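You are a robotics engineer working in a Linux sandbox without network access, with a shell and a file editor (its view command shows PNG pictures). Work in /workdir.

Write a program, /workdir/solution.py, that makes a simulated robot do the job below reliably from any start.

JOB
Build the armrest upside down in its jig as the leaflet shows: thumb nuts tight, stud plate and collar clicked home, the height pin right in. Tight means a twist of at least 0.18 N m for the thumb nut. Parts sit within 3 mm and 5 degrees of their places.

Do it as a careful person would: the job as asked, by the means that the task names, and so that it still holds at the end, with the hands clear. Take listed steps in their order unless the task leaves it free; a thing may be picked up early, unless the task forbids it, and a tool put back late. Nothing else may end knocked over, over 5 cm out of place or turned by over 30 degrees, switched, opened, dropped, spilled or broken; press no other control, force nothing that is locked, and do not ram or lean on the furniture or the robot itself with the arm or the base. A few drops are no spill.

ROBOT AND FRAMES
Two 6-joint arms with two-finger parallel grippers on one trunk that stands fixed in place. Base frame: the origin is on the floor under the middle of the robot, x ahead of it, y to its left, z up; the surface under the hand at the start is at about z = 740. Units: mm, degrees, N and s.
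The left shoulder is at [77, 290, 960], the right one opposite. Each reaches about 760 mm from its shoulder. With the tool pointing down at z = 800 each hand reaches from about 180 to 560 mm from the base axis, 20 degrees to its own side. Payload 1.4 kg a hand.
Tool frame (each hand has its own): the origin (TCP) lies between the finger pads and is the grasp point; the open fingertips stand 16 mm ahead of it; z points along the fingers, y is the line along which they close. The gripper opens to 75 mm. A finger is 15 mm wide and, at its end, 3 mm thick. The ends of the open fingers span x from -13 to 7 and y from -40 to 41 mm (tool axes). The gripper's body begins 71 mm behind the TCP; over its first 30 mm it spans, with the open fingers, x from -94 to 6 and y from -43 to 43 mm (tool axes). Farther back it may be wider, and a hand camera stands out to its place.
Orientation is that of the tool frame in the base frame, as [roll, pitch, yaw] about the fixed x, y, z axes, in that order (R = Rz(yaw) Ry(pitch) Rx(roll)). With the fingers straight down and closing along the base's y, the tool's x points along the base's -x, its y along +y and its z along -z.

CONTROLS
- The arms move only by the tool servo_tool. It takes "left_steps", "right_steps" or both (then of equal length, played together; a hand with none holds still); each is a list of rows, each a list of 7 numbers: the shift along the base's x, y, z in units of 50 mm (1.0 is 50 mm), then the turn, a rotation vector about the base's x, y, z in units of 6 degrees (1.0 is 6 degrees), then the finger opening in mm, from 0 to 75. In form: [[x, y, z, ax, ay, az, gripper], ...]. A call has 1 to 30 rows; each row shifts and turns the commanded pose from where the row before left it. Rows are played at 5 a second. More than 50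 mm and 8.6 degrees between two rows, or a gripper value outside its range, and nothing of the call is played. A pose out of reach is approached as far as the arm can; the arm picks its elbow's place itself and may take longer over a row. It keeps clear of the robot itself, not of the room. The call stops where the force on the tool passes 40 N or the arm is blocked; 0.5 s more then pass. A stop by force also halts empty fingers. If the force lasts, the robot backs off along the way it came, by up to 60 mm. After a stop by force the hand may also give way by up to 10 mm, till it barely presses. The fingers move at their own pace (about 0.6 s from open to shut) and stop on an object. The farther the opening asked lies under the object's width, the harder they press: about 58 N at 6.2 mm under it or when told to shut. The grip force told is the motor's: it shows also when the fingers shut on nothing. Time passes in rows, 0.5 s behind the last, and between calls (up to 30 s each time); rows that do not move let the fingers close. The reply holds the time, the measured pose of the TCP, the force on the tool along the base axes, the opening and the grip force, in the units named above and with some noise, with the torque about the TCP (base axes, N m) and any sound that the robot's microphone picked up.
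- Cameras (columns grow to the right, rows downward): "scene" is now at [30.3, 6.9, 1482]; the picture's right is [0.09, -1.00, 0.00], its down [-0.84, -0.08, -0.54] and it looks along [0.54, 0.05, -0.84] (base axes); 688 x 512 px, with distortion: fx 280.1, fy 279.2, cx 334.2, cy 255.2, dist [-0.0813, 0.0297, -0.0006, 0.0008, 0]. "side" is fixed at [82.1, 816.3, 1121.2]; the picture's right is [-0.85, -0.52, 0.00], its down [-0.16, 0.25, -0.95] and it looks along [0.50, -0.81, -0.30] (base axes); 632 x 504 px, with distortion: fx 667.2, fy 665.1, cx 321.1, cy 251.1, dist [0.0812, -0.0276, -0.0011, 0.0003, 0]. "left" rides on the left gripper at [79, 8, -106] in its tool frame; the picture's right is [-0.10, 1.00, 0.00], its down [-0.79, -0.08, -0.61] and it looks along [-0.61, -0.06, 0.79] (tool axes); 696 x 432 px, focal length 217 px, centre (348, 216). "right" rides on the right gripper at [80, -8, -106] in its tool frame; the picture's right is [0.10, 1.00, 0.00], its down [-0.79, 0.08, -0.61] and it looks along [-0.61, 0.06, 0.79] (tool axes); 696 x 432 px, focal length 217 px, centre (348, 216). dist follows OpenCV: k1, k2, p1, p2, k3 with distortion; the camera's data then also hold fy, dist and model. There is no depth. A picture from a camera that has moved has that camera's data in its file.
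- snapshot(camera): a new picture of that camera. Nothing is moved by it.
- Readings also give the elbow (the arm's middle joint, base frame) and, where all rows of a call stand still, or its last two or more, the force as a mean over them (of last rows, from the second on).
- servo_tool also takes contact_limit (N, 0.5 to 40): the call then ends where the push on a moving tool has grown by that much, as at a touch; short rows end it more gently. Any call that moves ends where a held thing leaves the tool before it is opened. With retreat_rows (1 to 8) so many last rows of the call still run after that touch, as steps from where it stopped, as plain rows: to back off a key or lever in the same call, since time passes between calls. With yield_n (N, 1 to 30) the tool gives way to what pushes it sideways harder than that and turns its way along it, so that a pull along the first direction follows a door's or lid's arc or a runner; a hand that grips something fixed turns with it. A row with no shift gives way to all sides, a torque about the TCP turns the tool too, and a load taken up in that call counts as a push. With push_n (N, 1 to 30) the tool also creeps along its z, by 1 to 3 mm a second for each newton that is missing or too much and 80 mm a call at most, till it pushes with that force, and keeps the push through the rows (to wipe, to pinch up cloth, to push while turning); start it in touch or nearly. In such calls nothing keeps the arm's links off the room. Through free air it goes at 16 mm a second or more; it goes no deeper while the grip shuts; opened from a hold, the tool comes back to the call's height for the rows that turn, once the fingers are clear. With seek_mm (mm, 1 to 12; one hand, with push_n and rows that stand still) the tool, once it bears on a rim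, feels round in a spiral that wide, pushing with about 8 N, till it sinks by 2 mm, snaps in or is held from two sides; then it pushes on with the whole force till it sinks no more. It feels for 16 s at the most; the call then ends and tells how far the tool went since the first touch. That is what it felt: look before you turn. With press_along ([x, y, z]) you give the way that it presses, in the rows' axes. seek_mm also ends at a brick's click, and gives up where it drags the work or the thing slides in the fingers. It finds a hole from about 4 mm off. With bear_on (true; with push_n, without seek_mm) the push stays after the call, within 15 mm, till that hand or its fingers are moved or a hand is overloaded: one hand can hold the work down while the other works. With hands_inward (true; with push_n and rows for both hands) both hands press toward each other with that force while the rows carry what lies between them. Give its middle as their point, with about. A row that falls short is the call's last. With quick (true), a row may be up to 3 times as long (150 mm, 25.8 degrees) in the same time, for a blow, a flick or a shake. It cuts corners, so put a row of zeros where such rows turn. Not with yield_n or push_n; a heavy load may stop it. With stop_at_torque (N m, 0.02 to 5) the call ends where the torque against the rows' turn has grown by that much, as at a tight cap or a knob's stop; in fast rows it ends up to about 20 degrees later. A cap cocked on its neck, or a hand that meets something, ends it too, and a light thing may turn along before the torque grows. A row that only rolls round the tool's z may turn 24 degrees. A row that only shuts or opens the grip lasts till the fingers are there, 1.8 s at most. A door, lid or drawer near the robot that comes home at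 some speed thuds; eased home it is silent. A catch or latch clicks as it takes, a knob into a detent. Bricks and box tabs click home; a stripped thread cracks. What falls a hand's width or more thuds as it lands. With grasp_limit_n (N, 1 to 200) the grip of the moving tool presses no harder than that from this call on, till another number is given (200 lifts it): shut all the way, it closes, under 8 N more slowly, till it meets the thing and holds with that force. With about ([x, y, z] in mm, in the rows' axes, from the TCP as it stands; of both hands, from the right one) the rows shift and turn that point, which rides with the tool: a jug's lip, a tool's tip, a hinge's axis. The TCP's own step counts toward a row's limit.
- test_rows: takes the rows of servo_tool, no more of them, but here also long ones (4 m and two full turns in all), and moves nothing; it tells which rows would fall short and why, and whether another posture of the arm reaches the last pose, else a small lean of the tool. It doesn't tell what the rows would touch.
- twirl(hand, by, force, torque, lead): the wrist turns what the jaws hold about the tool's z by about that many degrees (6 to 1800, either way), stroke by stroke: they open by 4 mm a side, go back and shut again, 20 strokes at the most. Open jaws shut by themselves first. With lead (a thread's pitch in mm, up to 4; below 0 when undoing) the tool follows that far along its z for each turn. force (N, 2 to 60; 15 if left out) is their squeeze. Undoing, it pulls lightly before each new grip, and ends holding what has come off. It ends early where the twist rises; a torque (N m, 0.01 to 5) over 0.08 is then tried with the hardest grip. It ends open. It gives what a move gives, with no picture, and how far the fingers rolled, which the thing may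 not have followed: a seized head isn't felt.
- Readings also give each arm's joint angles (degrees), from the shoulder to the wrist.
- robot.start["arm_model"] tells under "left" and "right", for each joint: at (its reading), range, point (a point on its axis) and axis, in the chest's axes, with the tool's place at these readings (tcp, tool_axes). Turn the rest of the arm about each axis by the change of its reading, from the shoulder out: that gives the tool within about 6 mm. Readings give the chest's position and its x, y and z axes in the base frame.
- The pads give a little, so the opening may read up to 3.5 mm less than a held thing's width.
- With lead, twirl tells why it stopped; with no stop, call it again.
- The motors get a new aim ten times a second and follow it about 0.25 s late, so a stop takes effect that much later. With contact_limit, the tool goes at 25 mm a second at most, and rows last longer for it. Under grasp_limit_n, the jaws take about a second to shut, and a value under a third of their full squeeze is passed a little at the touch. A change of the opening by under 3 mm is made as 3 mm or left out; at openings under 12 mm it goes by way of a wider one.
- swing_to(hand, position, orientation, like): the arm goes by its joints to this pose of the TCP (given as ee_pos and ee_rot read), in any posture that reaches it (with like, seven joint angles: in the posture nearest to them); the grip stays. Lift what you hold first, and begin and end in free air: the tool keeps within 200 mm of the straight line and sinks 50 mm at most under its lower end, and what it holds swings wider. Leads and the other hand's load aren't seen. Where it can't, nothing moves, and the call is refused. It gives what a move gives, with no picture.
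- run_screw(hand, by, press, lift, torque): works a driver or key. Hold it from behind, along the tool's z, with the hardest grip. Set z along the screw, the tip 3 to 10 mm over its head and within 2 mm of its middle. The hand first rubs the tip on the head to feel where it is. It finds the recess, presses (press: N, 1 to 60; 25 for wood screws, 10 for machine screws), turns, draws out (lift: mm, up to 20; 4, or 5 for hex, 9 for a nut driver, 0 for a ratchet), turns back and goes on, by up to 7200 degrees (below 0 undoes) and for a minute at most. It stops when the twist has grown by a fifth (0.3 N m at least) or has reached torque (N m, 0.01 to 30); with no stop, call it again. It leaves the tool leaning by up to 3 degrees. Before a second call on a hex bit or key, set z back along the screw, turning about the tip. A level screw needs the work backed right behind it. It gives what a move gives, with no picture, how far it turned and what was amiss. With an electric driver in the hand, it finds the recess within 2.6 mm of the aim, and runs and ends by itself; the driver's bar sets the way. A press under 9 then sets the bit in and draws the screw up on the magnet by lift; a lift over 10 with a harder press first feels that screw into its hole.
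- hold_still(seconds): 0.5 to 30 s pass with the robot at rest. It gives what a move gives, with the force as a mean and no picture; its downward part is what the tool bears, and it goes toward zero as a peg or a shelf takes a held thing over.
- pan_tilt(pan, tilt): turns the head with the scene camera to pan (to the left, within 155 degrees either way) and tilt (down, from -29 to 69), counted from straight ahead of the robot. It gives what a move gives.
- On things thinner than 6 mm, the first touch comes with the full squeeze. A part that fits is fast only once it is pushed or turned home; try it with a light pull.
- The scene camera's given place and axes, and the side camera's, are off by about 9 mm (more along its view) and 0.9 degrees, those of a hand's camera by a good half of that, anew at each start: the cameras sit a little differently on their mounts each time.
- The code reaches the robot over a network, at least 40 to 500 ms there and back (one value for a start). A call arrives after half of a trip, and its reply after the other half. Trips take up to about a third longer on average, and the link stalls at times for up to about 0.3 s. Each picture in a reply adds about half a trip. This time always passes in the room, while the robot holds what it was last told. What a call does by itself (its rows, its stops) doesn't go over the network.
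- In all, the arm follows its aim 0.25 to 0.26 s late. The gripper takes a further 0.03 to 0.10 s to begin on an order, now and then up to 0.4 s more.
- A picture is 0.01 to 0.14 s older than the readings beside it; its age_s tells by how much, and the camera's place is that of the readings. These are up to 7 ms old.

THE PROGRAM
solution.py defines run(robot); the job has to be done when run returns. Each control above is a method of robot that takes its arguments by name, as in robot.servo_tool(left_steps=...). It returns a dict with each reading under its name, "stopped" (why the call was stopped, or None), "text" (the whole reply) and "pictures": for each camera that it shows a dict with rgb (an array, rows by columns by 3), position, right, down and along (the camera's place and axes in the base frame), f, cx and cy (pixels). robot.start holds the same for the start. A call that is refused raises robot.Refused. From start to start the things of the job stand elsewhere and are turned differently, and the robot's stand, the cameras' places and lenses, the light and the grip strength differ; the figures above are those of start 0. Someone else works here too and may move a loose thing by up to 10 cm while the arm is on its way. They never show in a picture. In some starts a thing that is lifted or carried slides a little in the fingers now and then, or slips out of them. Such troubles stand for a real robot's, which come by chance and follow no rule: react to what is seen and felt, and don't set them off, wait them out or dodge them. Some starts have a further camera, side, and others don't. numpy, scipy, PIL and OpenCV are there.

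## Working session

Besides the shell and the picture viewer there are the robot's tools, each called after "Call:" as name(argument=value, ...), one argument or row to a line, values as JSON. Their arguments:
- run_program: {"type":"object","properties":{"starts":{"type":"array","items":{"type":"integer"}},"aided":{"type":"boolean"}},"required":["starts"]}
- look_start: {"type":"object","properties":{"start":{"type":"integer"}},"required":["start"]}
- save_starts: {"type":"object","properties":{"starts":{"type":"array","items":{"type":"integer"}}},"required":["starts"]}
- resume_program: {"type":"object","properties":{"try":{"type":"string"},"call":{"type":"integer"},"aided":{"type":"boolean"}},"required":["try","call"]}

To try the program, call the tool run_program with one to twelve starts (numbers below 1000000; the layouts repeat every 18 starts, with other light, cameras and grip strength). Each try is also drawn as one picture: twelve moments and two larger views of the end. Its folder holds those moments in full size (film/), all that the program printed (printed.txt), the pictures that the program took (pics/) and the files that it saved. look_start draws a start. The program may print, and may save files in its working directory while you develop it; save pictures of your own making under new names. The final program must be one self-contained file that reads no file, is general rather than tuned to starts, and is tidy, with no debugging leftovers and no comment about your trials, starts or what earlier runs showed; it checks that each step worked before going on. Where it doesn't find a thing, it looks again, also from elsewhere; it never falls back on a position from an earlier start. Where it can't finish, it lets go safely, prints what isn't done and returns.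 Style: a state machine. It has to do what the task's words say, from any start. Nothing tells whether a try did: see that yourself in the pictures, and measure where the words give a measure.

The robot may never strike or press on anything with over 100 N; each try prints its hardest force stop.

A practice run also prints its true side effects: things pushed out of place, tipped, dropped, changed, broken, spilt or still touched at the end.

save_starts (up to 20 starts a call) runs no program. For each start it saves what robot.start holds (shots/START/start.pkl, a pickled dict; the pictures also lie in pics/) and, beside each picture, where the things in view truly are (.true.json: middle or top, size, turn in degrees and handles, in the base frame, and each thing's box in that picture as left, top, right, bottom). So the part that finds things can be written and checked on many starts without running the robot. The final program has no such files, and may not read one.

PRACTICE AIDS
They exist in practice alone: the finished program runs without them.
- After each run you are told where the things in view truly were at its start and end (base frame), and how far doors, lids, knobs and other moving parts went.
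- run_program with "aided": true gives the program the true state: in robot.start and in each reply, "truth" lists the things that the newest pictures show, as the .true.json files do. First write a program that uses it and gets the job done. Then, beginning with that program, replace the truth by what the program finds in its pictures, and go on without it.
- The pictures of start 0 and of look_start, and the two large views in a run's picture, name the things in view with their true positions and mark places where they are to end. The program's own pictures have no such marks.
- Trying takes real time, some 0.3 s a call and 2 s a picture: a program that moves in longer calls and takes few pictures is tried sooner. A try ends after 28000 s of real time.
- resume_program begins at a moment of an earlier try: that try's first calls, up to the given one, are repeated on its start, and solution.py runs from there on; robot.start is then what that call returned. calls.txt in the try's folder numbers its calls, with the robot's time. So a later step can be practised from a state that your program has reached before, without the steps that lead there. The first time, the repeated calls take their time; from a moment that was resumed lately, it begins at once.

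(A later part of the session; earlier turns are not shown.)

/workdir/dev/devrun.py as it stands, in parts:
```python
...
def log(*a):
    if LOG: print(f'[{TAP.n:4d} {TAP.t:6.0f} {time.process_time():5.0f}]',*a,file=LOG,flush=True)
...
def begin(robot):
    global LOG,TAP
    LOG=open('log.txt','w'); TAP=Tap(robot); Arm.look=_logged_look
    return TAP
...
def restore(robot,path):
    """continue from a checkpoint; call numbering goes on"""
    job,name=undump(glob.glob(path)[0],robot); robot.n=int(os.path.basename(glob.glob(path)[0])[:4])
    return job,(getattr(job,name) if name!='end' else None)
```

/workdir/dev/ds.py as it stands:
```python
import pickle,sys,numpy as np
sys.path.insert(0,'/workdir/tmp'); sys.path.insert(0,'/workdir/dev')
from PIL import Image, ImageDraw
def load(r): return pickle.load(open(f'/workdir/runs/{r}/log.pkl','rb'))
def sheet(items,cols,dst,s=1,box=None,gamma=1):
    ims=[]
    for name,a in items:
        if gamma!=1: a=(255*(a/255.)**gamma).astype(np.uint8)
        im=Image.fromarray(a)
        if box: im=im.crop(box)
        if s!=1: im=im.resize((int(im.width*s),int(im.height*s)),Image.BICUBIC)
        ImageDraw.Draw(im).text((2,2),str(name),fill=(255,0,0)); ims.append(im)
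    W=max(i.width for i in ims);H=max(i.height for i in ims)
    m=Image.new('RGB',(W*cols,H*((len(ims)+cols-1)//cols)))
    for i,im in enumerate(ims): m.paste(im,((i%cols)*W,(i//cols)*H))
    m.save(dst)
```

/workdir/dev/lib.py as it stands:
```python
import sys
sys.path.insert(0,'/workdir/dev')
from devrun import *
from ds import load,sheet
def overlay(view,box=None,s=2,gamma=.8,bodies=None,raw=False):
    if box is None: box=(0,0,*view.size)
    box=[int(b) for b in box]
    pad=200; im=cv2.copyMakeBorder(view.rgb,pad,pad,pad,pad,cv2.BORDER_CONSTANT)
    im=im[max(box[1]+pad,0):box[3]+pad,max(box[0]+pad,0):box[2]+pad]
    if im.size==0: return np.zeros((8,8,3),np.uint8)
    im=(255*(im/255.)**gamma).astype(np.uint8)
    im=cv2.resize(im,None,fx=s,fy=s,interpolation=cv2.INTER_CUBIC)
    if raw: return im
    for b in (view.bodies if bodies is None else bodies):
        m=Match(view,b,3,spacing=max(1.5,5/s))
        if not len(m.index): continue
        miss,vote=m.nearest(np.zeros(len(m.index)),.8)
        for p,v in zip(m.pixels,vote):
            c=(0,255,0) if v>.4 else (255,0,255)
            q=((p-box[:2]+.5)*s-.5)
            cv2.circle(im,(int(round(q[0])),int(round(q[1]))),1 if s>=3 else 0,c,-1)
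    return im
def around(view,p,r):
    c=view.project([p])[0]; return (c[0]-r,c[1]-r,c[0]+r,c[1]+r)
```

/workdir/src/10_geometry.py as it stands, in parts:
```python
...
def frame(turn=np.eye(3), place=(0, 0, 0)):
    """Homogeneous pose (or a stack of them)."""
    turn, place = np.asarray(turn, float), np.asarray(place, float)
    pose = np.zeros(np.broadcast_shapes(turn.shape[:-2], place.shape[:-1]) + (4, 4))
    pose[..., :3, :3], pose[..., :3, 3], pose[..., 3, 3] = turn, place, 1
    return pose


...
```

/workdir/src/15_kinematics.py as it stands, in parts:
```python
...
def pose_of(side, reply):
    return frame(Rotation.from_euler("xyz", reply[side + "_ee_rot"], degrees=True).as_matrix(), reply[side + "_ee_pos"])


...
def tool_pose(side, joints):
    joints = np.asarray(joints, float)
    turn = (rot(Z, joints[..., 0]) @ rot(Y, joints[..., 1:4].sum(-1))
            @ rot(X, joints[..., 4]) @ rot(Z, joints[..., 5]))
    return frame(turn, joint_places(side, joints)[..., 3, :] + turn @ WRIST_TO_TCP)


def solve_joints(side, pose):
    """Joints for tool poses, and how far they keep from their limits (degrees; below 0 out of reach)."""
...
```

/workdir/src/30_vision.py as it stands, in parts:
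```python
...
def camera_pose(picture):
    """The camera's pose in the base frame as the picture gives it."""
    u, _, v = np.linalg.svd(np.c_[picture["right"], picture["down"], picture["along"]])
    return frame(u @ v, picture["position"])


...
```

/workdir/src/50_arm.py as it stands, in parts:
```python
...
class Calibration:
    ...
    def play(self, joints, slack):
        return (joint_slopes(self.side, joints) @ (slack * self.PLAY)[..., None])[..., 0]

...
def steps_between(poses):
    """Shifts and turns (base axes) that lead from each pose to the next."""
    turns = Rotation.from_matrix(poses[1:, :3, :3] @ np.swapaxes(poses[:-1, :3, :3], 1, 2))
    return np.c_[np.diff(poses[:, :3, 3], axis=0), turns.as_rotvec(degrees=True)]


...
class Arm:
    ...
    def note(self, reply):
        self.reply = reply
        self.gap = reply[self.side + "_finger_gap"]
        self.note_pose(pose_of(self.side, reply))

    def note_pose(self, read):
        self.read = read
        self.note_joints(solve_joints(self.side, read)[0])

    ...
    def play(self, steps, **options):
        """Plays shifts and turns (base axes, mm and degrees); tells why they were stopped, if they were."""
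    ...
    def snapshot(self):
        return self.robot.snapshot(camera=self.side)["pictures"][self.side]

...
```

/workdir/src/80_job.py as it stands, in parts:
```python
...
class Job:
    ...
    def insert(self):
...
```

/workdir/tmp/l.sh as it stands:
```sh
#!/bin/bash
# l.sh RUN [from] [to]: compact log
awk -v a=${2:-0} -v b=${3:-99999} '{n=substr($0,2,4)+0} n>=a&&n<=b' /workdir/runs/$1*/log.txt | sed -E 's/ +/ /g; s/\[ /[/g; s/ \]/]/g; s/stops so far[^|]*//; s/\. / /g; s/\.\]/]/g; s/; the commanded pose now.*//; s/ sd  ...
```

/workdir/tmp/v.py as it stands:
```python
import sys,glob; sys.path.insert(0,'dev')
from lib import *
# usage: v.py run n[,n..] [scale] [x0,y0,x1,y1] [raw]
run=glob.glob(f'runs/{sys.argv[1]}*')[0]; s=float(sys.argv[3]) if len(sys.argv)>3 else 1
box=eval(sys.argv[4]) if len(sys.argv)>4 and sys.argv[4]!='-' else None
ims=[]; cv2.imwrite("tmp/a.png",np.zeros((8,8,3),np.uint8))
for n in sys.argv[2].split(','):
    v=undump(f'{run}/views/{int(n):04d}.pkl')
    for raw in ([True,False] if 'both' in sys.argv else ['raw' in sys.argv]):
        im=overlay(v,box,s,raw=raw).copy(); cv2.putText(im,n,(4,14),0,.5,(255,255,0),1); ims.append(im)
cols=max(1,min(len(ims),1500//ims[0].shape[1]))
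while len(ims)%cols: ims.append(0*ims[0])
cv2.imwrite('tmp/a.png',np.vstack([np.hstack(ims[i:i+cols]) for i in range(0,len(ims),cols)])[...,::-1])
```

View /workdir/tmp/a.png

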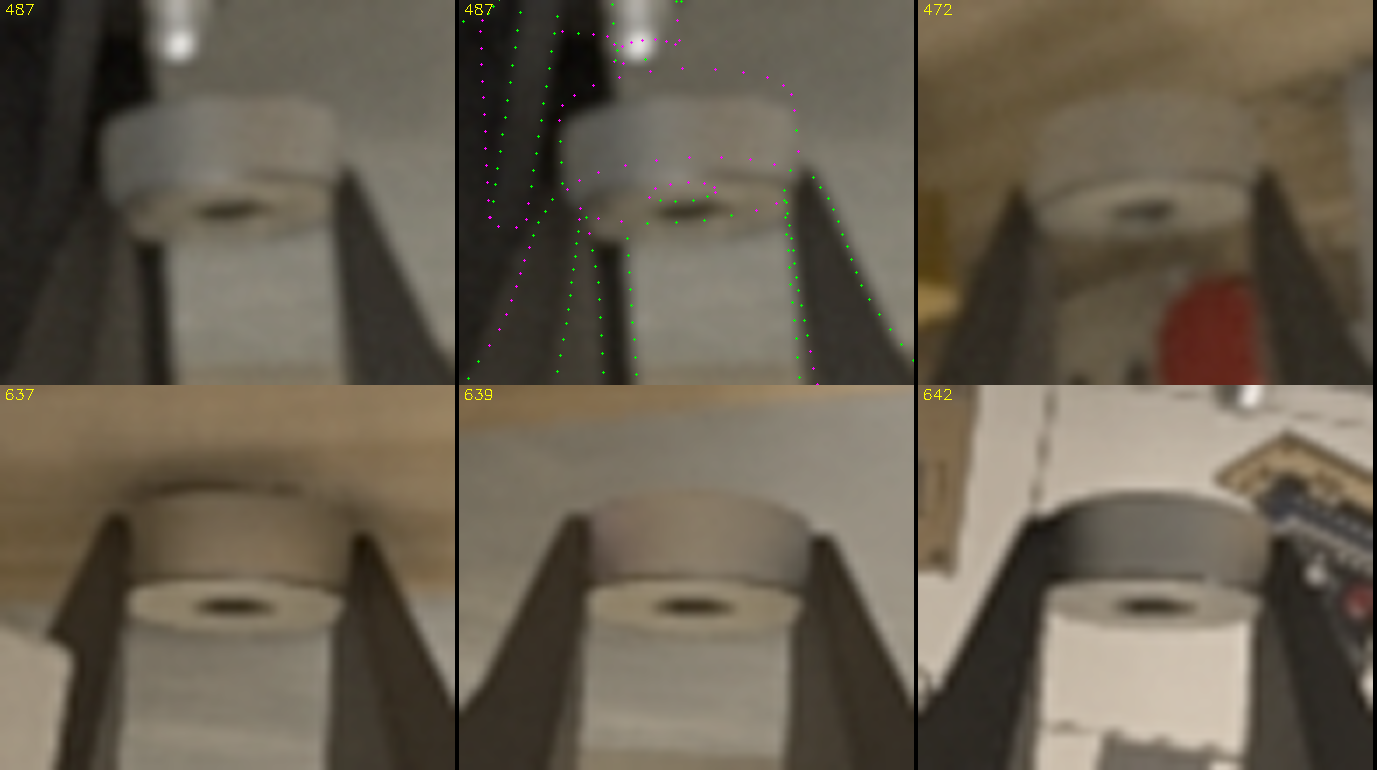

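```bash
cd /workdir && tmp/l.sh 021_start12 620 680 | cut -c1-200 | grep -v "look "; grep -A8 "^# 646 servo" runs/021_start12/raw.txt | grep joint; grep -A14 "^# 646 servo" runs/021_start12/raw.txt | grep joint;  python3 tmp/v.py 021_start12 645,648,657,659 3 290,120,410,240 both
```

```text
[620 1276 218] find spacer 0 None
[620 1276 218] == STATE choose spacer
[620 1276 228] == STATE pick spacer
[620 1276 228] pick cost 13.536201326206761
[621 1297 228] servo l 30 [-226.8 507 103.02 -39.98 32.01 135.05] g 75.0 -> [327.4 388.8 964.7] F [2.9 0.7 0.8] T [-0.01 0.01 0.01] gap 75.0 0.0 
[622 1299 228] servo l 6 [-82.34 -0.31 -0.02 -5.01 5.56 27.94] g 75.0 -> [246.2 389.1 965.6] F [2 -0.1 0.8] T [0.02 0 0.01] gap 75.0 0.1 
[622 1299 228] take spacer right open 30.0 way [-0.28 0.25 0.93] 40.0 grasp [-7.65 0.64 18.83 -5.86 136.04 -4.29] skew 5.67220700193352
[623 1300 228] servo r 1 [0 0 0 0 0 0] g 30.0 -> [537.2 -354.3 845.8] F [0.1 1.1 -0.6] T [0 -0.02 0.03] gap 30.4 0.0 
[624 1306 228] servo r 23 [76.37 188.38 -40.76 29.81 -69.5 -127.25] g 30.0 -> [613.5 -165.7 808] F [-4.9 -2.4 0] T [0 0.02 0.03] gap 30.4 0.0 
[625 1306 229] steer [-2.31 -1.76 -2.53 -0.32 0.28 -0.45]
[626 1308 229] servo r 2 [7.87 -6.46 -23.82 -0.14 -0.34 -0.74] g 30.0 -> [621 -171.8 784.5] F [-4.6 -2.6 1.1] T [0.03 -0.01 -0.02] gap 30.4 0.1 
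[627 1308 229] steer [-0.39 0.44 -0.69 0.01 -0.01 0.4]
[628 1309 229] servo r 1 [3.85 -4.03 -13.89 -0.18 0.2 0.3] g 30.0 -> [624.3 -174.8 769.9] F [-4.8 -2.2 0.9] T [-0.01 0 0.01] gap 30.4 0.0 
[629 1310 229] servo r 1 [-0.11 -0.85 1.19 0.06 0.09 0.26] g 30.0 -> [623.9 -177.2 768.7] F [3 2.4 -0.2] T [0 0 -0.02] gap 30.4 0.1 
[630 1310 229] steer [2.87 -1.99 2.34 0.33 0.08 -0.2]
[631 1311 229] servo r 1 [1.65 2.32 3.74 0.28 -0.28 0.16] g 30.0 -> [627.2 -174.4 774.8] F [-2.1 -0.7 -0.2] T [0.03 -0.01 0.03] gap 30.4 0.0 
[632 1312 229] servo r 1 [-2.98 0.08 -2 0.03 0.25 0.06] g 30.0 -> [621.8 -175.4 770.8] F [5.4 2 -1.2] T [-0.03 0.01 0.03] gap 30.4 0.1 
[633 1312 229] steer [2.56 -3.44 0.63 0.45 0.2 -0.33]
[634 1313 229] servo r 1 [4.79 -0.58 -2.19 0.32 -0.45 -0.07] g 30.0 -> [627.9 -175 772.7] F [-4.8 -2 0.6] T [-0.01 0 0] gap 30.4 0.1 
[635 1315 229] servo r 1 [-2.38 -1.92 -4.25 -0.3 0.4 -0.4] g 30.0 -> [626.4 -176.2 767.4] F [4 2.6 2.5] T [0.07 0.02 0.02] gap 30.4 0.1 
[635 1315 229] at [0.47 1.08 0.92 -0.36 -0.06 0.18]
[636 1316 229] servo r 1 [0 0 0 0 0 0] g 0.0 -> [626.4 -176.4 766.9] F [2.9 1.8 1.3] T [0.04 0.03 0.05] gap 19.3 59.9 
[637 1316 229] shares 0.53 0.57 [0.03 0.03 0.17 -0.05 0.5 -0.02] [1.36 0.08 -0.18 -0.47 1.51 -0.02]
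[637 1316 229] hold [3.39 -1.38 1.27 -1.03 -3.3 1.37] bias [0.03 0.03 0.17 -0.05 0.5 -0.02]
[638 1318 229] servo r 5 [0.16 -0.15 30.06 -0 0 0.01] g 0.0 -> [625.5 -176.2 792.4] F [-0.2 -0.2 -1.6] T [0.01 0 -0.03] gap 19.3 60.0 
[639 1318 229] shares 0.51 0.53 [-0.09 -0.01 -0.17 -0.05 0.62 -0.03] [0.82 -0.01 -0.53 -0.29 1.58 -0.07]
[639 1318 229] == STATE deliver spacer
[640 1324 230] servo r 22 [-122.35 290.25 58.7 -0.55 -6.01 39.29] g 0.0 -> [502.8 112.9 856.9] F [1.9 1.7 0.3] T [-0.03 0.05 -0.01] gap 19.3 60.1 
[641 1325 230] servo r 1 [0.2 -0.1 -6 0.28 0.34 -0.18] g 0.0 -> [503.2 112.2 850.5] F [-0.8 -1.1 0.3] T [-0.03 0 -0.02] gap 19.3 59.6 
[642 1325 230] shares 0.73 0.77 [0.06 0.01 -0 -0.03 0.13 -0] [1.58 0.02 -0.28 -0.48 -0.27 0.05]
[642 1325 230] steer [1.19 -1.4 0.7 0.55 -0.06 -0.42]
[642 1325 230] == STATE insert spacer
[643 1327 230] servo r 1 [0.58 1.05 -8.56 0.67 0.12 0.05] g 0.0 -> [504.3 113.3 840.6] F [0 3.4 4.3] T [0.01 0.03 0.04] gap 19.3 60.1 
[644 1328 230] servo r 1 [-1.79 0.78 1.81 -0.23 0.12 0.35] g 0.0 -> [503.4 115.6 842.3] F [-3.2 -4.9 1.1] T [0.07 -0.07 -0.05] gap 19.3 60.3 
[645 1328 230] shares 0.69 0.73 [0.11 0.03 0.15 -0.02 -0.22 0.02] [0.92 0.1 -0.03 -0.37 -0.36 0.1]
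[645 1328 230] steer [-1 0.62 0.97 0.05 0.03 0.65]
[646 1329 230] servo r 1 [-1.57 0.19 0.19 -0.31 -0.05 0.47] g 0.0 -> [502.1 115.3 841.3] F [2.2 5.1 0.8] T [-0.02 -0.01 -0.02] gap 19.3 60.6 
[647 1330 230] servo r 1 [-1.02 0.31 1.47 -0.27 -0.07 0.31] g 0.0 -> [501 116.1 841.8] F [3.3 4.2 0.3] T [-0.02 -0.01 -0.03] gap 19.3 60.1 
[648 1330 230] shares 0.75 0.8 [0.04 0.02 0.01 -0.03 0.05 0] [1.01 0.02 0 -0.47 -0.93 0.1]
[648 1330 230] steer [1.42 -0.19 0.97 0.16 0.2 0.07]
[649 1332 230] servo r 1 [0.25 0.32 1.35 0.08 -0.16 0.13] g 0.0 -> [500.9 115.9 841.8] F [0.1 -0.5 -1.1] T [0.02 -0.02 -0.05] gap 19.3 60.1 
[650 1332 230] servo r 1 [-0.11 -0.08 1.39 0.07 -0.19 0.08] g 0.0 -> [500.3 114.9 843.2] F [2.6 3.8 -0.9] T [0 0.05 0.03] gap 19.3 59.8 
[651 1332 231] shares 0.8 0.83 [0.07 0.03 0.06 -0.03 -0.29 0.02] [0.28 0.03 0.08 -0.61 -0.81 0.14]
[651 1332 231] steer [0.86 -1.3 -0.31 0.07 0.06 -0.18]
[652 1334 231] servo r 1 [0.4 1.01 -0.33 0.09 0.01 -0.05] g 0.0 -> [500.6 116.6 844.7] F [-1.5 -2 -0.9] T [0.03 0.01 0] gap 19.3 59.6 
[653 1335 231] servo r 1 [-0.38 -0.44 -1.36 -0.08 0.16 -0.07] g 0.0 -> [499.7 114.9 842.3] F [-2.6 -2.4 0.1] T [0.05 0 -0.01] gap 19.3 60.1 
[654 1335 231] shares 0.74 0.8 [0 0.02 -0.03 -0.04 0.14 0] [0.49 0.02 0.05 -0.56 -0.82 0.12]
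[654 1335 231] steer [1.03 -1.02 -0.56 0.08 0.09 -0.2]
[655 1336 231] servo r 1 [0.93 0.61 -0.26 0.12 -0.03 -0.09] g 0.0 -> [502.1 117.5 844.7] F [-3.2 -4.6 -0.8] T [0.06 -0.01 0] gap 19.3 60.0 
[656 1337 231] servo r 1 [-1.34 -2.3 -1.39 -0.2 0.28 -0.22] g 0.0 -> [500.3 114.9 841.5] F [-3.1 -3.2 -0.1] T [-0.01 -0.04 -0.01] gap 19.3 60.4 
[657 1337 231] shares 0.76 0.81 [0.03 0.02 0.03 -0.03 0.07 0] [0.65 0.05 -0.04 -0.46 -0.27 0.09]
[657 1337 231] steer [1.86 -0.79 -0.21 0.05 0.22 -0.25]
[658 1340 231] servo r 6 [1.45 0.62 -12.26 0.17 -0.17 -0.18] g 0.0 -> [501.3 112.8 837.9] F [-3.6 -2.1 8.6] T [-0.04 0.07 0.04] gap 19.3 60.0 
[659 1340 231] shares 0.79 0.81 [0.01 0.04 0.07 -0.03 0.07 0] [0.15 0.09 0.06 -0.44 -0.02 0.11]
[659 1340 231] lack [-1.1 1.35 18.38 -0.48 0.66 0] [([509.0, 112.0, 825.0], -18.0, 6), ([520.0, 101.0, 806.0], -39.0, 0)]
[660 1358 231] servo r 5 [0 0 0 0 0 0] g 0.0 {'push_n': 8.0, 'seek_mm': 3} -> [499.6 114.1 835.9] F [-3.1 -2.9 9.8] T [0 -0.05 -0.02] gap 19.3 59.7 the right tool went since the first touch: [-0.1, 0.
[661 1358 231] shares 0.74 0.79 [0.09 0.03 0.22 -0.03 0.13 -0] [1.22 0.06 0.02 -0.38 0.02 0.04]
[661 1358 231] lack [-0.26 0.04 18.34 -5.48 -2.25 0] [([510.0, 113.0, 825.0], -21.0, 8), ([520.0, 101.0, 806.0], -39.0, 0)]
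[662 1360 231] servo r 5 [0 0 0 0 0 0] g 0.0 {'push_n': 1} -> [497.9 115.6 838.2] F [3 3.1 3.6] T [0.02 -0.1 0] gap 19.3 60.3 
[663 1361 231] servo r 1 [4.28 -2.16 4.26 -2.77 4.4 1.32] g 0.0 -> [498.1 113 838.6] F [-2.5 -2.7 2.6] T [0.05 -0.07 -0.01] gap 19.3 60.0 
[664 1362 231] servo r 1 [2.82 2.13 4.3 0.17 -1.67 -0.59] g 0.0 -> [497.8 113 839.6] F [2.4 4.2 5.3] T [0.04 -0.02 0.02] gap 19.3 60.2 
[665 1362 232] shares 0.76 0.78 [0.08 0.02 0.19 -0.04 0.11 -0] [0.74 0.02 0.08 -0.45 -0.02 0.04]
[665 1362 232] steer [4.74 -1.56 -1.28 0.17 0.93 -0.42]
[666 1363 232] servo r 1 [5.04 1.08 2.03 0.46 -0.9 -0.24] g 0.0 -> [499 112.3 839.9] F [0.2 2.6 5.9] T [0.02 0.02 0.02] gap 19.3 60.1 
[667 1364 232] servo r 1 [4.05 0.23 2.73 0.6 -1.07 -0.32] g 0.0 -> [499.5 111.8 839.7] F [-2.9 -2.9 1.4] T [-0.02 -0.04 -0.03] gap 19.3 60.3 
[668 1364 232] shares 0.75 0.79 [0.05 0.03 0.19 -0.04 0.1 0] [0.96 0.06 0.05 -0.32 0.04 0.04]
[668 1364 232] steer [3.86 -1.95 -0.68 0.02 0.78 -0.47]
[669 1366 232] servo r 1 [2.67 2.66 1.72 0.36 -0.77 -0.23] g 0.0 -> [502.6 111.9 839.7] F [-3.8 -5.5 0.8] T [0.04 -0.02 0.02] gap 19.3 60.0 
[670 1367 232] servo r 1 [-0.5 1.76 2.04 0.36 -0.27 0.08] g 0.0 -> [501.8 113.1 841] F [-2.1 -2 -0.6] T [-0.02 0.03 -0.02] gap 19.3 60.2 
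[671 1367 232] shares 0.75 0.8 [0.03 0.04 0.17 -0.04 0.15 0] [0.67 0.06 0.11 -0.48 -0.11 0.08]
[671 1367 232] steer [0.84 -2.48 0.98 0.51 0.07 -0.36]
[672 1368 232] servo r 1 [-0.41 2.23 0.92 0.52 0.01 0.14] g 0.0 -> [502.8 114 842.7] F [1.6 0.9 0.1] T [-0.07 0.02 -0.01] gap 19.3 60.0 
[673 1369 232] servo r 1 [-1.67 1.42 0.12 0.24 0.06 0.18] g 0.0 -> [501.5 115.7 842.2] F [-2.7 -3.6 0.2] T [0 -0.01 0] gap 19.3 59.6 
[674 1369 232] shares 0.73 0.76 [0.08 0.03 0.22 -0.03 0.14 -0] [1.33 0.05 0.04 -0.38 -0.16 0.04]
[674 1369 232] steer [-0.25 -0.57 0.31 0.25 -0.05 -0.17]
[675 1372 232] servo r 6 [-0.64 0.7 -13.13 0.3 0.13 0.1] g 0.0 -> [502.5 114.1 838.2] F [-1.3 0.5 7.9] T [-0.06 0.09 0.02] gap 19.3 60.1 
[676 1372 233] shares 0.75 0.78 [0.03 0.04 0.15 -0.04 0.06 0] [0.67 0.04 0.07 -0.5 -0.15 0.07]
[676 1372 233] lack [-0.73 -0.51 18.39 -1.49 0.77 0] [([511.0, 113.0, 825.0], -19.0, 6), ([521.0, 101.0, 806.0], -39.0, 0)]
[677 1389 233] servo r 5 [0 0 0 0 0 0] g 0.0 {'push_n': 8.0, 'seek_mm': 3} -> [501.6 115.2 836] F [-3.5 -4 10.2] T [0.03 -0.02 0.02] gap 19.1 59.9 the right tool went since the first touch: [0.0, 0.5,
[678 1389 233] shares 0.79 0.79 [0.09 0.03 0.3 -0.04 0.2 -0.01] [1.2 0.03 0.1 -0.46 0.19 0.02]
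[678 1389 233] lack [0.41 -1.66 18.49 -5.52 -2.34 0] [([512.0, 114.0, 825.0], -20.0, 7), ([521.0, 101.0, 806.0], -39.0, 0)]
[679 1392 233] servo r 5 [0 0 0 0 0 0] g 0.0 {'push_n': 1} -> [500.4 116.6 838] F [1.4 1.6 5] T [-0.02 -0.06 -0.01] gap 19.1 59.8 
[680 1393 233] servo r 1 [1.84 -2.28 4.4 -3.08 4.34 0.81] g 0.0 -> [498.1 113.9 838.6] F [-2.3 -2.6 1.9] T [0.05 -0.07 0.02] gap 19.1 59.7 
left_joint angles: [-25.2, -4.8, 0.0, 112.5, 72.5, 90.0, -0.9]
left_joint angles: [-25.2, -4.8, 0.0, 112.5, 72.5, 90.0, -0.9]
```

View /workdir/tmp/a.png

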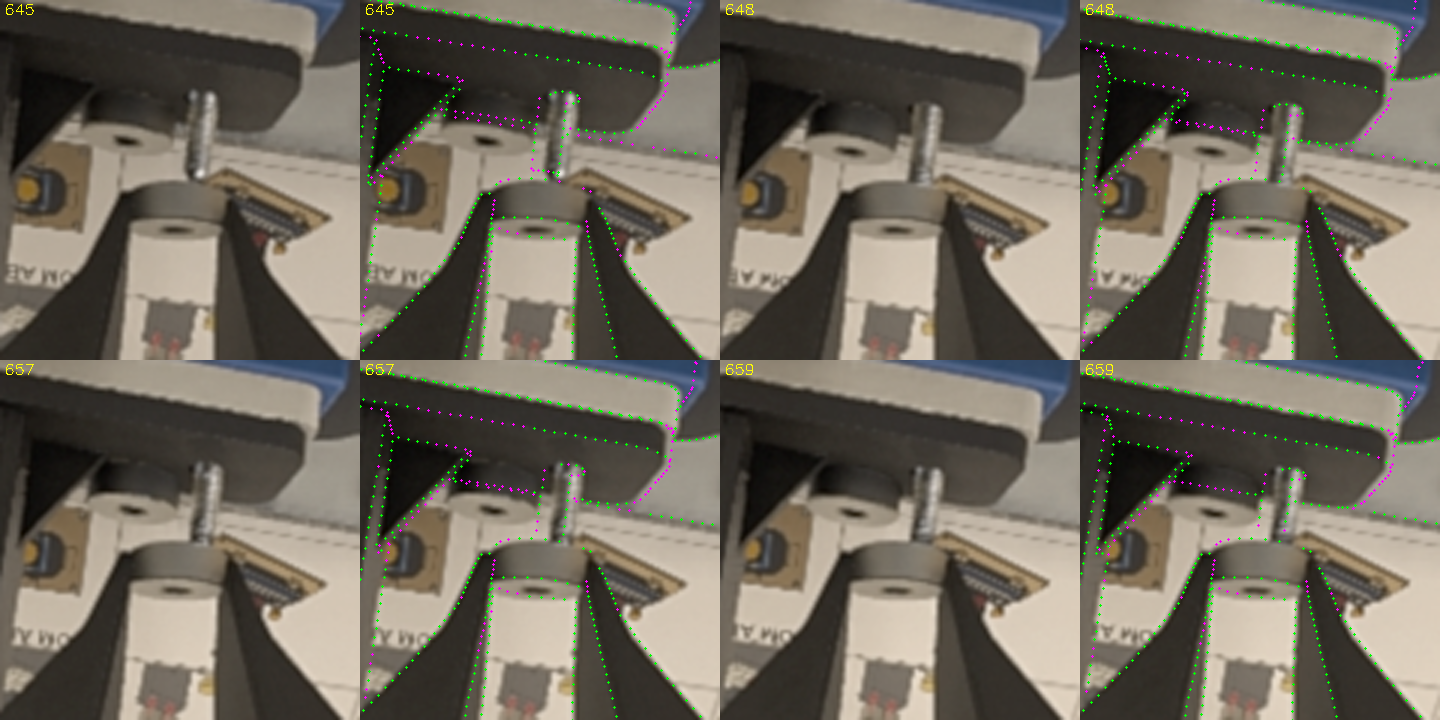

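```bash
cd /workdir && cat > tmp/j.py <<'E'
import sys,glob,re,ast; sys.path.insert(0,'dev')
from lib import *
def parse(run):
    txt=open(f'{run}/raw.txt').read().split('\n# ')
    out=[]
    for b in txt:
        b=b.lstrip('# '); head,*rest=b.split('\n'); m=re.match(r'(\d+) (\w+) (\{.*\})',head)
        if not m: continue
        try: kw=eval(m[3],{'np':np})
        except Exception: continue
        r={}
        for l in rest:
            if ': ' in l:
                k,v=l.split(': ',1)
                try: r[k]=ast.literal_eval(v)
                except Exception: r[k]=v
        out.append((int(m[1]),m[2],kw,r,'\n'.join(rest)))
    return out
if __name__=='__main__':
    run=sys.argv[1]; side=sys.argv[2]; lo,hi=map(int,sys.argv[3:5]); cmd=None; prev=None
    for n,name,kw,r,t in parse(run):
        if side+'_steps' not in kw: continue
        rows=np.array(kw[side+'_steps']); read=pose_of(side,r)
        if cmd is None or 'push_n' in kw or 'commanded pose is now' in t: cmd=read.copy(); pq=pc=solve_joints(side,read)[0]; 
        else:
            for row in rows:
                cmd=frame(Rotation.from_rotvec(row[3:6]*6,degrees=True).as_matrix()@cmd[:3,:3],cmd[:3,3]+row[:3]*50)
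        q,c=solve_joints(side,read)[0],solve_joints(side,cmd)[0]
        if lo<=n<=hi: print(n,len(rows),'dc',' '.join('%5.2f'%x for x in c-pc),'| dq',' '.join('%5.2f'%x for x in q-pq),'| e',' '.join('%5.2f'%x for x in q-c),'P' if 'push_n' in kw else '')
        pq,pc=q,c
E
python3 tmp/j.py runs/021_start12 left 456 488;  python3 tmp/j.py runs/021_start12 right 622 658
```

```text
457 1 dc  0.00  0.00  0.00  0.00  0.00  0.00 | dq  0.00 -0.13  0.02 -0.01 -0.04 -0.15 | e  0.16  0.45 -0.02 -0.38  0.61 -0.02 
458 12 dc -18.62 21.71 -5.93 -36.28  1.55 24.87 | dq -18.73 21.92 -7.21 -34.91  1.58 24.27 | e  0.05  0.67 -1.31  1.00  0.64 -0.62 
460 2 dc -0.17  4.01 -2.12 -1.96 -0.09  0.47 | dq -0.16  3.42 -0.69 -3.32 -0.09  0.49 | e  0.06  0.09  0.13 -0.36  0.65 -0.60 
462 1 dc  0.14  3.36 -3.82  0.91 -0.02 -0.03 | dq  0.11  3.84 -4.82  1.18  0.03  0.20 | e  0.03  0.56 -0.87 -0.09  0.70 -0.36 
463 1 dc  0.09 -0.27  0.40  0.06  0.02 -0.18 | dq  0.06  0.04  0.27  0.32 -0.39 -0.07 | e -0.00  0.87 -1.00  0.17  0.28 -0.25 
465 1 dc  0.10 -0.69  0.49 -0.55  0.44 -0.17 | dq  0.15 -0.46  0.27 -0.04  0.38 -0.09 | e  0.05  1.10 -1.22  0.68  0.22 -0.18 
467 1 dc  0.02  0.68 -0.22 -0.68  0.11 -0.04 | dq -0.07  0.40 -0.33 -0.57  0.02 -0.02 | e -0.04  0.82 -1.33  0.80  0.13 -0.15 
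468 1 dc  0.07  0.33 -0.28  0.19  0.10 -0.03 | dq  0.04  0.09  0.24 -0.34 -0.04 -0.04 | e -0.08  0.58 -0.80  0.27 -0.02 -0.16 
469 1 dc  0.00  0.00  0.00  0.00  0.00  0.00 | dq  0.05  0.26 -0.77  0.49  0.14  0.04 | e -0.02  0.84 -1.57  0.76  0.12 -0.12 
471 4 dc  0.05 -2.07 -0.93  2.89  0.03  0.04 | dq  0.09 -2.00 -0.02  1.91  0.09  0.00 | e  0.02  0.92 -0.67 -0.22  0.18 -0.16 
473 28 dc 32.07 -34.50 44.60 -1.57 30.28 40.98 | dq 31.96 -34.37 44.47 -0.79 29.91 40.70 | e -0.09  1.04 -0.79  0.57 -0.19 -0.43 
475 1 dc  0.02  0.89  1.69 -3.14  0.37  0.29 | dq -0.01  0.30  1.76 -2.92  0.23  0.18 | e -0.12  0.45 -0.73  0.78 -0.33 -0.55 
476 1 dc  0.02  0.73 -0.42 -0.02  0.09  0.13 | dq  0.09  0.71 -0.32 -0.30  0.16  0.32 | e -0.04  0.43 -0.62  0.51 -0.26 -0.36 
478 1 dc -0.04 -0.12  0.01  0.27  0.09  0.01 | dq -0.18  0.04 -0.02  0.06 -0.09 -0.08 | e -0.18  0.59 -0.65  0.30 -0.45 -0.45 
480 1 dc -0.00 -0.01 -0.11  0.34  0.16  0.13 | dq  0.13  0.01  0.10  0.16  0.64  0.06 | e -0.04  0.61 -0.44  0.12  0.03 -0.51 
481 1 dc -0.04  0.07 -0.32  0.25 -0.40  0.07 | dq -0.13  0.05 -0.55  0.46 -0.38 -0.03 | e -0.14  0.58 -0.67  0.33  0.06 -0.61 
483 1 dc -0.01  0.05  0.19 -0.18 -0.03  0.18 | dq  0.08 -0.06  0.19 -0.15 -0.01 -0.02 | e -0.05  0.48 -0.67  0.36  0.07 -0.80 
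485 1 dc -0.01  0.05  0.10 -0.13  0.01  0.23 | dq  0.01  0.10  0.36 -0.18  0.04  0.44 | e -0.03  0.53 -0.40  0.31  0.11 -0.59 
486 1 dc -0.03  0.10 -0.42  0.20 -0.06 -0.14 | dq -0.07  0.10 -0.66 -0.07 -0.03 -0.10 | e -0.07  0.53 -0.65  0.04  0.13 -0.55 
488 6 dc -0.01  1.37  1.28 -2.14  0.17  0.12 | dq  0.05  0.78  0.98 -2.09  0.98  0.15 | e -0.00 -0.05 -0.95  0.09  0.95 -0.52 
623 1 dc  0.00  0.00  0.00  0.00  0.00  0.00 | dq  0.00 -0.14 -0.03  0.12  0.06 -0.21 | e -0.50 -0.14  1.06 -1.35  0.09 -0.89 
624 23 dc 21.15 22.30 -28.04 -9.04 34.45 160.36 | dq 21.11 22.40 -29.28 -7.30 33.68 160.08 | e -0.53 -0.04 -0.19  0.39 -0.67 -1.17 
626 2 dc -0.84  3.61 -1.37 -2.67  0.19 -0.26 | dq -0.80  3.33 -0.88 -2.93  0.20  0.15 | e -0.49 -0.32  0.30  0.12 -0.67 -0.76 
628 1 dc -0.54  1.98 -0.64 -1.75 -0.25 -1.05 | dq -0.35  2.33 -1.17 -1.16  0.14 -0.32 | e -0.30  0.03 -0.23  0.71 -0.28 -0.02 
629 1 dc -0.12 -0.39  0.49 -0.29 -0.24 -0.40 | dq -0.23 -0.22  0.72 -0.63 -0.17 -0.68 | e -0.40  0.20  0.00  0.37 -0.21 -0.30 
631 1 dc  0.11 -0.09 -0.67  0.41 -0.17  0.03 | dq  0.13  0.12 -1.57  0.97 -0.06  0.09 | e -0.38  0.40 -0.90  0.94 -0.09 -0.24 
632 1 dc  0.09 -0.49  1.34 -0.57 -0.10  0.09 | dq  0.11 -0.63  2.03 -0.69  0.08  0.02 | e -0.36  0.26 -0.22  0.83  0.08 -0.31 
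634 1 dc -0.27  1.00 -1.37 -0.28 -0.21 -0.17 | dq -0.28  0.51 -1.28 -0.39 -0.47 -0.42 | e -0.37 -0.23 -0.13  0.71 -0.18 -0.57 
635 1 dc -0.03  0.27  0.34  0.08  0.29  0.35 | dq -0.06  0.22  0.75 -0.69  0.04  0.27 | e -0.39 -0.28  0.27 -0.06 -0.43 -0.65 
636 1 dc  0.00  0.00  0.00  0.00  0.00  0.00 | dq  0.00  0.20 -0.29  0.23  0.08  0.01 | e -0.39 -0.08 -0.02  0.17 -0.34 -0.64 
638 5 dc -0.02 -2.72 -1.64  4.34 -0.01 -0.02 | dq  0.04 -2.45 -1.17  3.78 -0.02 -0.01 | e -0.33  0.19  0.45 -0.39 -0.36 -0.62 
640 22 dc 29.69 -4.73 -1.60 -4.54 -4.05 -12.17 | dq 29.92 -5.81 -0.80 -4.18 -3.54 -12.18 | e -0.10 -0.89  1.26 -0.03  0.15 -0.63 
641 1 dc -0.12  0.42  0.39 -0.60 -0.33  0.37 | dq -0.17  0.65 -0.04 -0.20 -0.38 -0.01 | e -0.15 -0.66  0.82  0.37  0.11 -1.01 
643 1 dc -0.12  0.33  1.34 -1.99 -0.53  0.19 | dq -0.14  0.37  1.64 -2.45 -0.41  0.54 | e -0.17 -0.62  1.13 -0.09  0.22 -0.66 
644 1 dc  0.17 -0.19 -0.12  0.44 -0.06 -0.22 | dq  0.13  0.16 -0.76  0.59 -0.32 -0.05 | e -0.21 -0.28  0.48  0.06 -0.04 -0.50 
646 1 dc  0.15 -0.34  0.64 -0.36  0.01 -0.48 | dq  0.08 -0.32  0.84 -0.51  0.01 -0.07 | e -0.28 -0.25  0.68 -0.08 -0.05 -0.09 
647 1 dc  0.13 -0.21  0.09  0.09  0.09 -0.34 | dq  0.16  0.06 -0.25  0.28  0.08 -0.31 | e -0.25  0.02  0.33  0.11 -0.06 -0.07 
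649 1 dc  0.00 -0.21  0.20 -0.25 -0.02 -0.17 | dq -0.02  0.04 -0.13  0.20 -0.05 -0.02 | e -0.27  0.27  0.00  0.56 -0.09  0.08 
650 1 dc  0.02 -0.38  0.52 -0.39  0.05 -0.13 | dq  0.01 -0.70  1.14 -0.71  0.04 -0.35 | e -0.28 -0.06  0.63  0.24 -0.10 -0.14 
652 1 dc  0.02  0.34 -0.58  0.24 -0.01  0.12 | dq  0.10  0.11 -0.44  0.07  0.07  0.06 | e -0.20 -0.29  0.77  0.07 -0.02 -0.20 
653 1 dc -0.01  0.09  0.04  0.09 -0.02  0.11 | dq -0.05 -0.03  0.41  0.02 -0.07 -0.07 | e -0.25 -0.40  1.14  0.01 -0.07 -0.38 
655 1 dc -0.04  0.31 -0.52  0.15 -0.02  0.08 | dq -0.02  0.36 -0.99 -0.02 -0.01 -0.04 | e -0.22 -0.35  0.67 -0.16 -0.05 -0.50 
656 1 dc -0.04 -0.33  0.77  0.03  0.03  0.24 | dq -0.06 -0.17  0.75  0.09 -0.12  0.07 | e -0.24 -0.19  0.66 -0.10 -0.20 -0.66 
658 6 dc -0.05  1.07  0.87 -2.10  0.10  0.12 | dq  0.04  0.13  0.80 -0.97  0.90 -0.14 | e -0.15 -1.12  0.60  1.03  0.61 -0.92 
```

```bash
cd /workdir && cat > solution.py <<'E'
import sys; sys.path.insert(0,'/workdir/dev')
from devrun import *
def run(robot):
    robot=begin(robot)
    job,state=restore(robot,'/workdir/runs/021_start13/cp/0212_*')
    arm=job.arm
    def show(tag):
        log('E',tag,arm.read[:3,3],arm.joints)
    for k in range(8):
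        arm.play(np.zeros((1,6))); show('z1')
    for k in range(3):
        p=arm.snapshot(); arm.note_pose(camera_pose(p)@inv(arm.given_mount)); show('snap')
    for k in range(6):
        arm.play(np.zeros((10,6))); show('z10')
    for k in range(3):
        arm.note(robot.hold_still(seconds=2)); show('hold')
    rng=np.random.default_rng(0)
    for k in range(10):
        d=np.r_[rng.normal(size=3)*1.0,0,0,0]; before=arm.read[:3,3].copy()
        arm.play(np.array([d])); log('E','step',d[:3],arm.read[:3,3]-before)
    for k in range(10):
        d=np.r_[rng.normal(size=3)*1.0,0,0,0]; before=arm.read[:3,3].copy()
        arm.play(np.array([d]+[0*d]*8)); log('E','step+8',d[:3],arm.read[:3,3]-before)
    for k in range(10):
        d=np.r_[rng.normal(size=3)*1.0,0,0,0]; before=arm.read[:3,3].copy()
        up=np.array([0,0,10,0,0,0.])
        arm.play(np.array([up+d,0*up,0*up]+[-up/4]*4)); log('E','hop',d[:3],arm.read[:3,3]-before)
    for k in range(10):
        d=np.r_[rng.normal(size=3)*1.0,0,0,0]; before=arm.read[:3,3].copy()
        amp=np.array([0,.8,-.7,.6,-.5,.4,-.3,.2,-.1,0])
        js=arm.joints+amp[:,None]*np.array([.5,1,-1,1,1,1])
        st=steps_between(tool_pose(arm.side,js)); st[0]+=d
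        arm.play(st); log('E','dither',d[:3],arm.read[:3,3]-before)
E
```

```text
(no output)
```

Call:
resume_program(
  try="021_start13",
  call=212,
  aided=true,
)

```text
start 13: the program ran to its end; ended at 460 s after 60 calls; force stops 0; side effects: ar spacer1 is still touched; picture: runs/022_start13/film.png
truly, at the start (base frame, mm): arm pad middle [612.0, -7.0, 753.0], turned -85.0 degrees; glide strip middle [608.0, 275.0, 760.0], turned -91.0 degrees; arm column middle [513.0, 273.0, 796.0], turned 96.0 degrees; spacer middle [535.0, -269.0, 752.0], turned -131.0 degrees; slide liner middle [562.0, -207.0, 768.0], turned 7.0 degrees; spacer middle [487.0, -227.0, 752.0], turned 1.0 degrees; slide liner middle [432.0, -218.0, 768.0], turned 88.0 degrees; seat bracket middle [655.0, -305.0, 767.0], turned -166.0 degrees; height pin middle [593.0, -275.0, 770.0], turned -90.0 degrees; stud plate middle [428.0, 273.0, 772.0], turned -90.0 degrees; thumb nut middle [413.0, -315.0, 760.0], turned -90.0 degrees; thumb nut middle [413.0, -375.0, 760.0], turned -90.0 degrees; column collar middle [494.0, -335.0, 759.0], turned -85.0 degrees; lever paddle middle [473.0, 574.0, 768.0], turned 90.0 degrees; height lever middle [413.0, 595.0, 771.0], turned 180.0 degrees; spring guide middle [543.0, 500.0, 756.0], turned -90.0 degrees
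truly, at the end (base frame, mm): arm pad middle [509.0, 0.0, 765.0], turned -90.0 degrees; glide strip middle [509.0, -1.0, 792.0], turned -90.0 degrees; arm column middle [509.0, -1.0, 844.0], turned 90.0 degrees; spacer middle [502.0, 66.0, 852.0], turned -153.0 degrees; slide liner middle [562.0, -207.0, 768.0], turned 7.0 degrees; spacer middle [487.0, -227.0, 752.0], turned 1.0 degrees; slide liner middle [432.0, -218.0, 768.0], turned 88.0 degrees; seat bracket middle [655.0, -305.0, 767.0], turned -166.0 degrees; height pin middle [593.0, -275.0, 770.0], turned -90.0 degrees; stud plate middle [509.0, 0.0, 796.0], turned -90.0 degrees; thumb nut middle [413.0, -315.0, 760.0], turned -90.0 degrees; thumb nut middle [413.0, -375.0, 760.0], turned -90.0 degrees; column collar middle [494.0, -335.0, 759.0], turned -85.0 degrees; leaflet middle [808.0, -1.0, 873.0], turned -93.0 degrees; height lever middle [413.0, 595.0, 771.0], turned 180.0 degrees; lever paddle middle [473.0, 574.0, 768.0], turned 90.0 degrees
```

```bash
cd /workdir && grep " E " runs/022_start13/log.txt | cut -c1-140
```

```text
[ 213    346     1] E z1 [503.7  68.5 854.9] [45.98 61.37 44.36 50.97 34.14 56.48]
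[ 214    347     1] E z1 [503.7  68.5 854.9] [45.98 61.37 44.36 50.97 34.14 56.48]
[ 215    348     1] E z1 [503.7  68.5 854.9] [45.98 61.37 44.36 50.97 34.14 56.48]
[ 216    349     1] E z1 [503.7  68.5 854.9] [45.98 61.37 44.36 50.97 34.14 56.48]
[ 217    350     1] E z1 [503.6  68.4 854.9] [45.99 61.48 44.14 51.19 34.2  56.55]
[ 218    351     1] E z1 [503.6  68.4 854.9] [45.99 61.48 44.14 51.19 34.2  56.55]
[ 219    352     1] E z1 [503.6  68.4 854.9] [45.99 61.48 44.14 51.19 34.2  56.55]
[ 220    353     1] E z1 [503.6  68.4 854.9] [45.99 61.48 44.14 51.19 34.2  56.55]
[ 221    353     1] E snap [503.36  68.83 853.9 ] [46.03 61.43 44.47 50.85 34.17 56.58]
[ 222    353     1] E snap [503.36  68.83 853.9 ] [46.03 61.43 44.47 50.85 34.17 56.58]
[ 223    353     1] E snap [503.36  68.83 853.9 ] [46.03 61.43 44.47 50.85 34.17 56.58]
[ 224    357     1] E z10 [503.6  68.4 854.9] [45.99 61.48 44.14 51.19 34.2  56.55]
[ 225    359     1] E z10 [503.6  68.4 854.9] [45.99 61.48 44.14 51.19 34.2  56.55]
[ 226    362     1] E z10 [503.6  68.4 854.9] [45.99 61.48 44.14 51.19 34.2  56.55]
[ 227    365     1] E z10 [503.6  68.3 854.9] [45.98 61.44 44.21 51.15 34.19 56.55]
[ 228    368     1] E z10 [503.6  68.3 854.9] [45.98 61.44 44.21 51.15 34.19 56.55]
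[ 229    370     1] E z10 [503.6  68.3 855. ] [45.98 61.44 44.19 51.17 34.19 56.55]
[ 230    373     1] E hold [503.6  68.3 855. ] [45.98 61.44 44.19 51.17 34.19 56.55]
[ 231    376     1] E hold [503.6  68.3 855. ] [45.98 61.44 44.19 51.17 34.19 56.55]
[ 232    378     1] E hold [503.6  68.3 855. ] [45.99 61.52 44.02 51.32 34.24 56.67]
[ 233    380     1] E step [ 0.13 -0.13  0.64] [1.4 1.2 1.6]
[ 234    380     1] E step [ 0.1  -0.54  0.36] [ 0.1 -0.5 -0.3]
[ 235    382     1] E step [ 1.3   0.95 -0.7 ] [ 0.8  0.7 -0.2]
[ 236    382     1] E step [-1.27 -0.62  0.04] [-2.5 -2.  -3.3]
[ 237    383     1] E step [-2.33 -0.22 -1.25] [-2.6 -0.9 -1. ]
[ 238    384     1] E step [-0.73 -0.54 -0.32] [-0.4  0.1 -0.1]
[ 239    385     1] E step [ 0.41  1.04 -0.13] [0.1 1.5 0.9]
[ 240    386     1] E step [ 1.37 -0.67  0.35] [3.1 0.5 2.7]
[ 241    387     1] E step [ 0.9   0.09 -0.74] [ 0.5  0.2 -0.2]
[ 242    388     1] E step [-0.92 -0.46  0.22] [-2.4 -1.8 -3.7]
[ 243    390     1] E step+8 [-1.01 -0.21 -0.16] [-0.1 -0.1 -0.1]
[ 244    393     1] E step+8 [0.54 0.21 0.36] [0.  0.  0.1]
[ 245    396     1] E step+8 [-0.65 -0.13  0.78] [-1.2 -0.2  1.1]
[ 246    398     1] E step+8 [ 1.49 -1.26  1.51] [ 2.6 -0.2  2.7]
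[ 247    401     1] E step+8 [1.35 0.78 0.26] [2.1 1.4 2.4]
[ 248    403     1] E step+8 [-0.31  1.46  1.96] [0.  1.4 2.3]
[ 249    406     1] E step+8 [1.8  1.32 0.36] [1.  1.4 0.5]
[ 250    408     1] E step+8 [-1.21 -0.    0.66] [-1.1 -1.2 -2.2]
[ 251    411     1] E step+8 [-1.29  0.4   0.43] [-1.2  0.7  0.4]
[ 252    413     1] E step+8 [ 0.7  -1.18 -0.66] [-0.3 -1.3 -1.3]
[ 253    416     1] E hop [-0.44 -1.17  1.74] [-0.1 -2.5  1.7]
[ 254    418     1] E hop [-0.5   0.33 -0.26] [-0.8  0.2  0.4]
[ 255    420     1] E hop [1.58 1.32 0.63] [1.2 0.9 1.7]
[ 256    422     1] E hop [-2.2   0.05  0.68] [-2.3  0.  -1. ]
[ 257    424     1] E hop [ 1.   -0.62  1.82] [1.9 0.  3.5]
[ 258    426     1] E hop [-1.32 -0.66  0.94] [-1.6 -0.6  0.3]
[ 259    428     1] E hop [0.05 2.   0.19] [0.2 2.1 1.4]
[ 260    430     1] E hop [-0.63 -0.38 -1.09] [-0.4 -0.3 -2.6]
[ 261    433     1] E hop [-1.28  0.63  0.58] [-1.3  0.8  1.1]
[ 262    435     1] E hop [ 1.29 -0.75  1.69] [ 0.6 -1.1  0.2]
[ 263    437     1] E dither [-0.29  1.57 -0.43] [ 0.2  2.  -0.6]
[ 264    440     1] E dither [-0.74  0.25  1.03] [-0.8 -0.8  0.8]
[ 265    442     1] E dither [ 0.16 -0.59 -1.34] [0.9 1.4 2.3]
[ 266    445     1] E dither [-1.4   0.5   0.99] [-1.7 -0.6 -1.4]
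[ 267    447     1] E dither [-0.16 -1.07  0.87] [-1.1 -2.2 -0.1]
[ 268    450     1] E dither [-1.28 -0.71  0.62] [0.2 1.3 3.7]
[ 269    452     1] E dither [-2.25  0.39 -0.58] [-2.3  1.1 -0.3]
[ 270    455     1] E dither [ 0.11 -0.08  0.2 ] [0.4 0.2 0.6]
[ 271    457     1] E dither [ 0.69 -0.76  1.42] [-0.6 -2.6 -2.1]
[ 272    460     1] E dither [0.73 0.84 1.16] [1.8 1.5 2.9]
```

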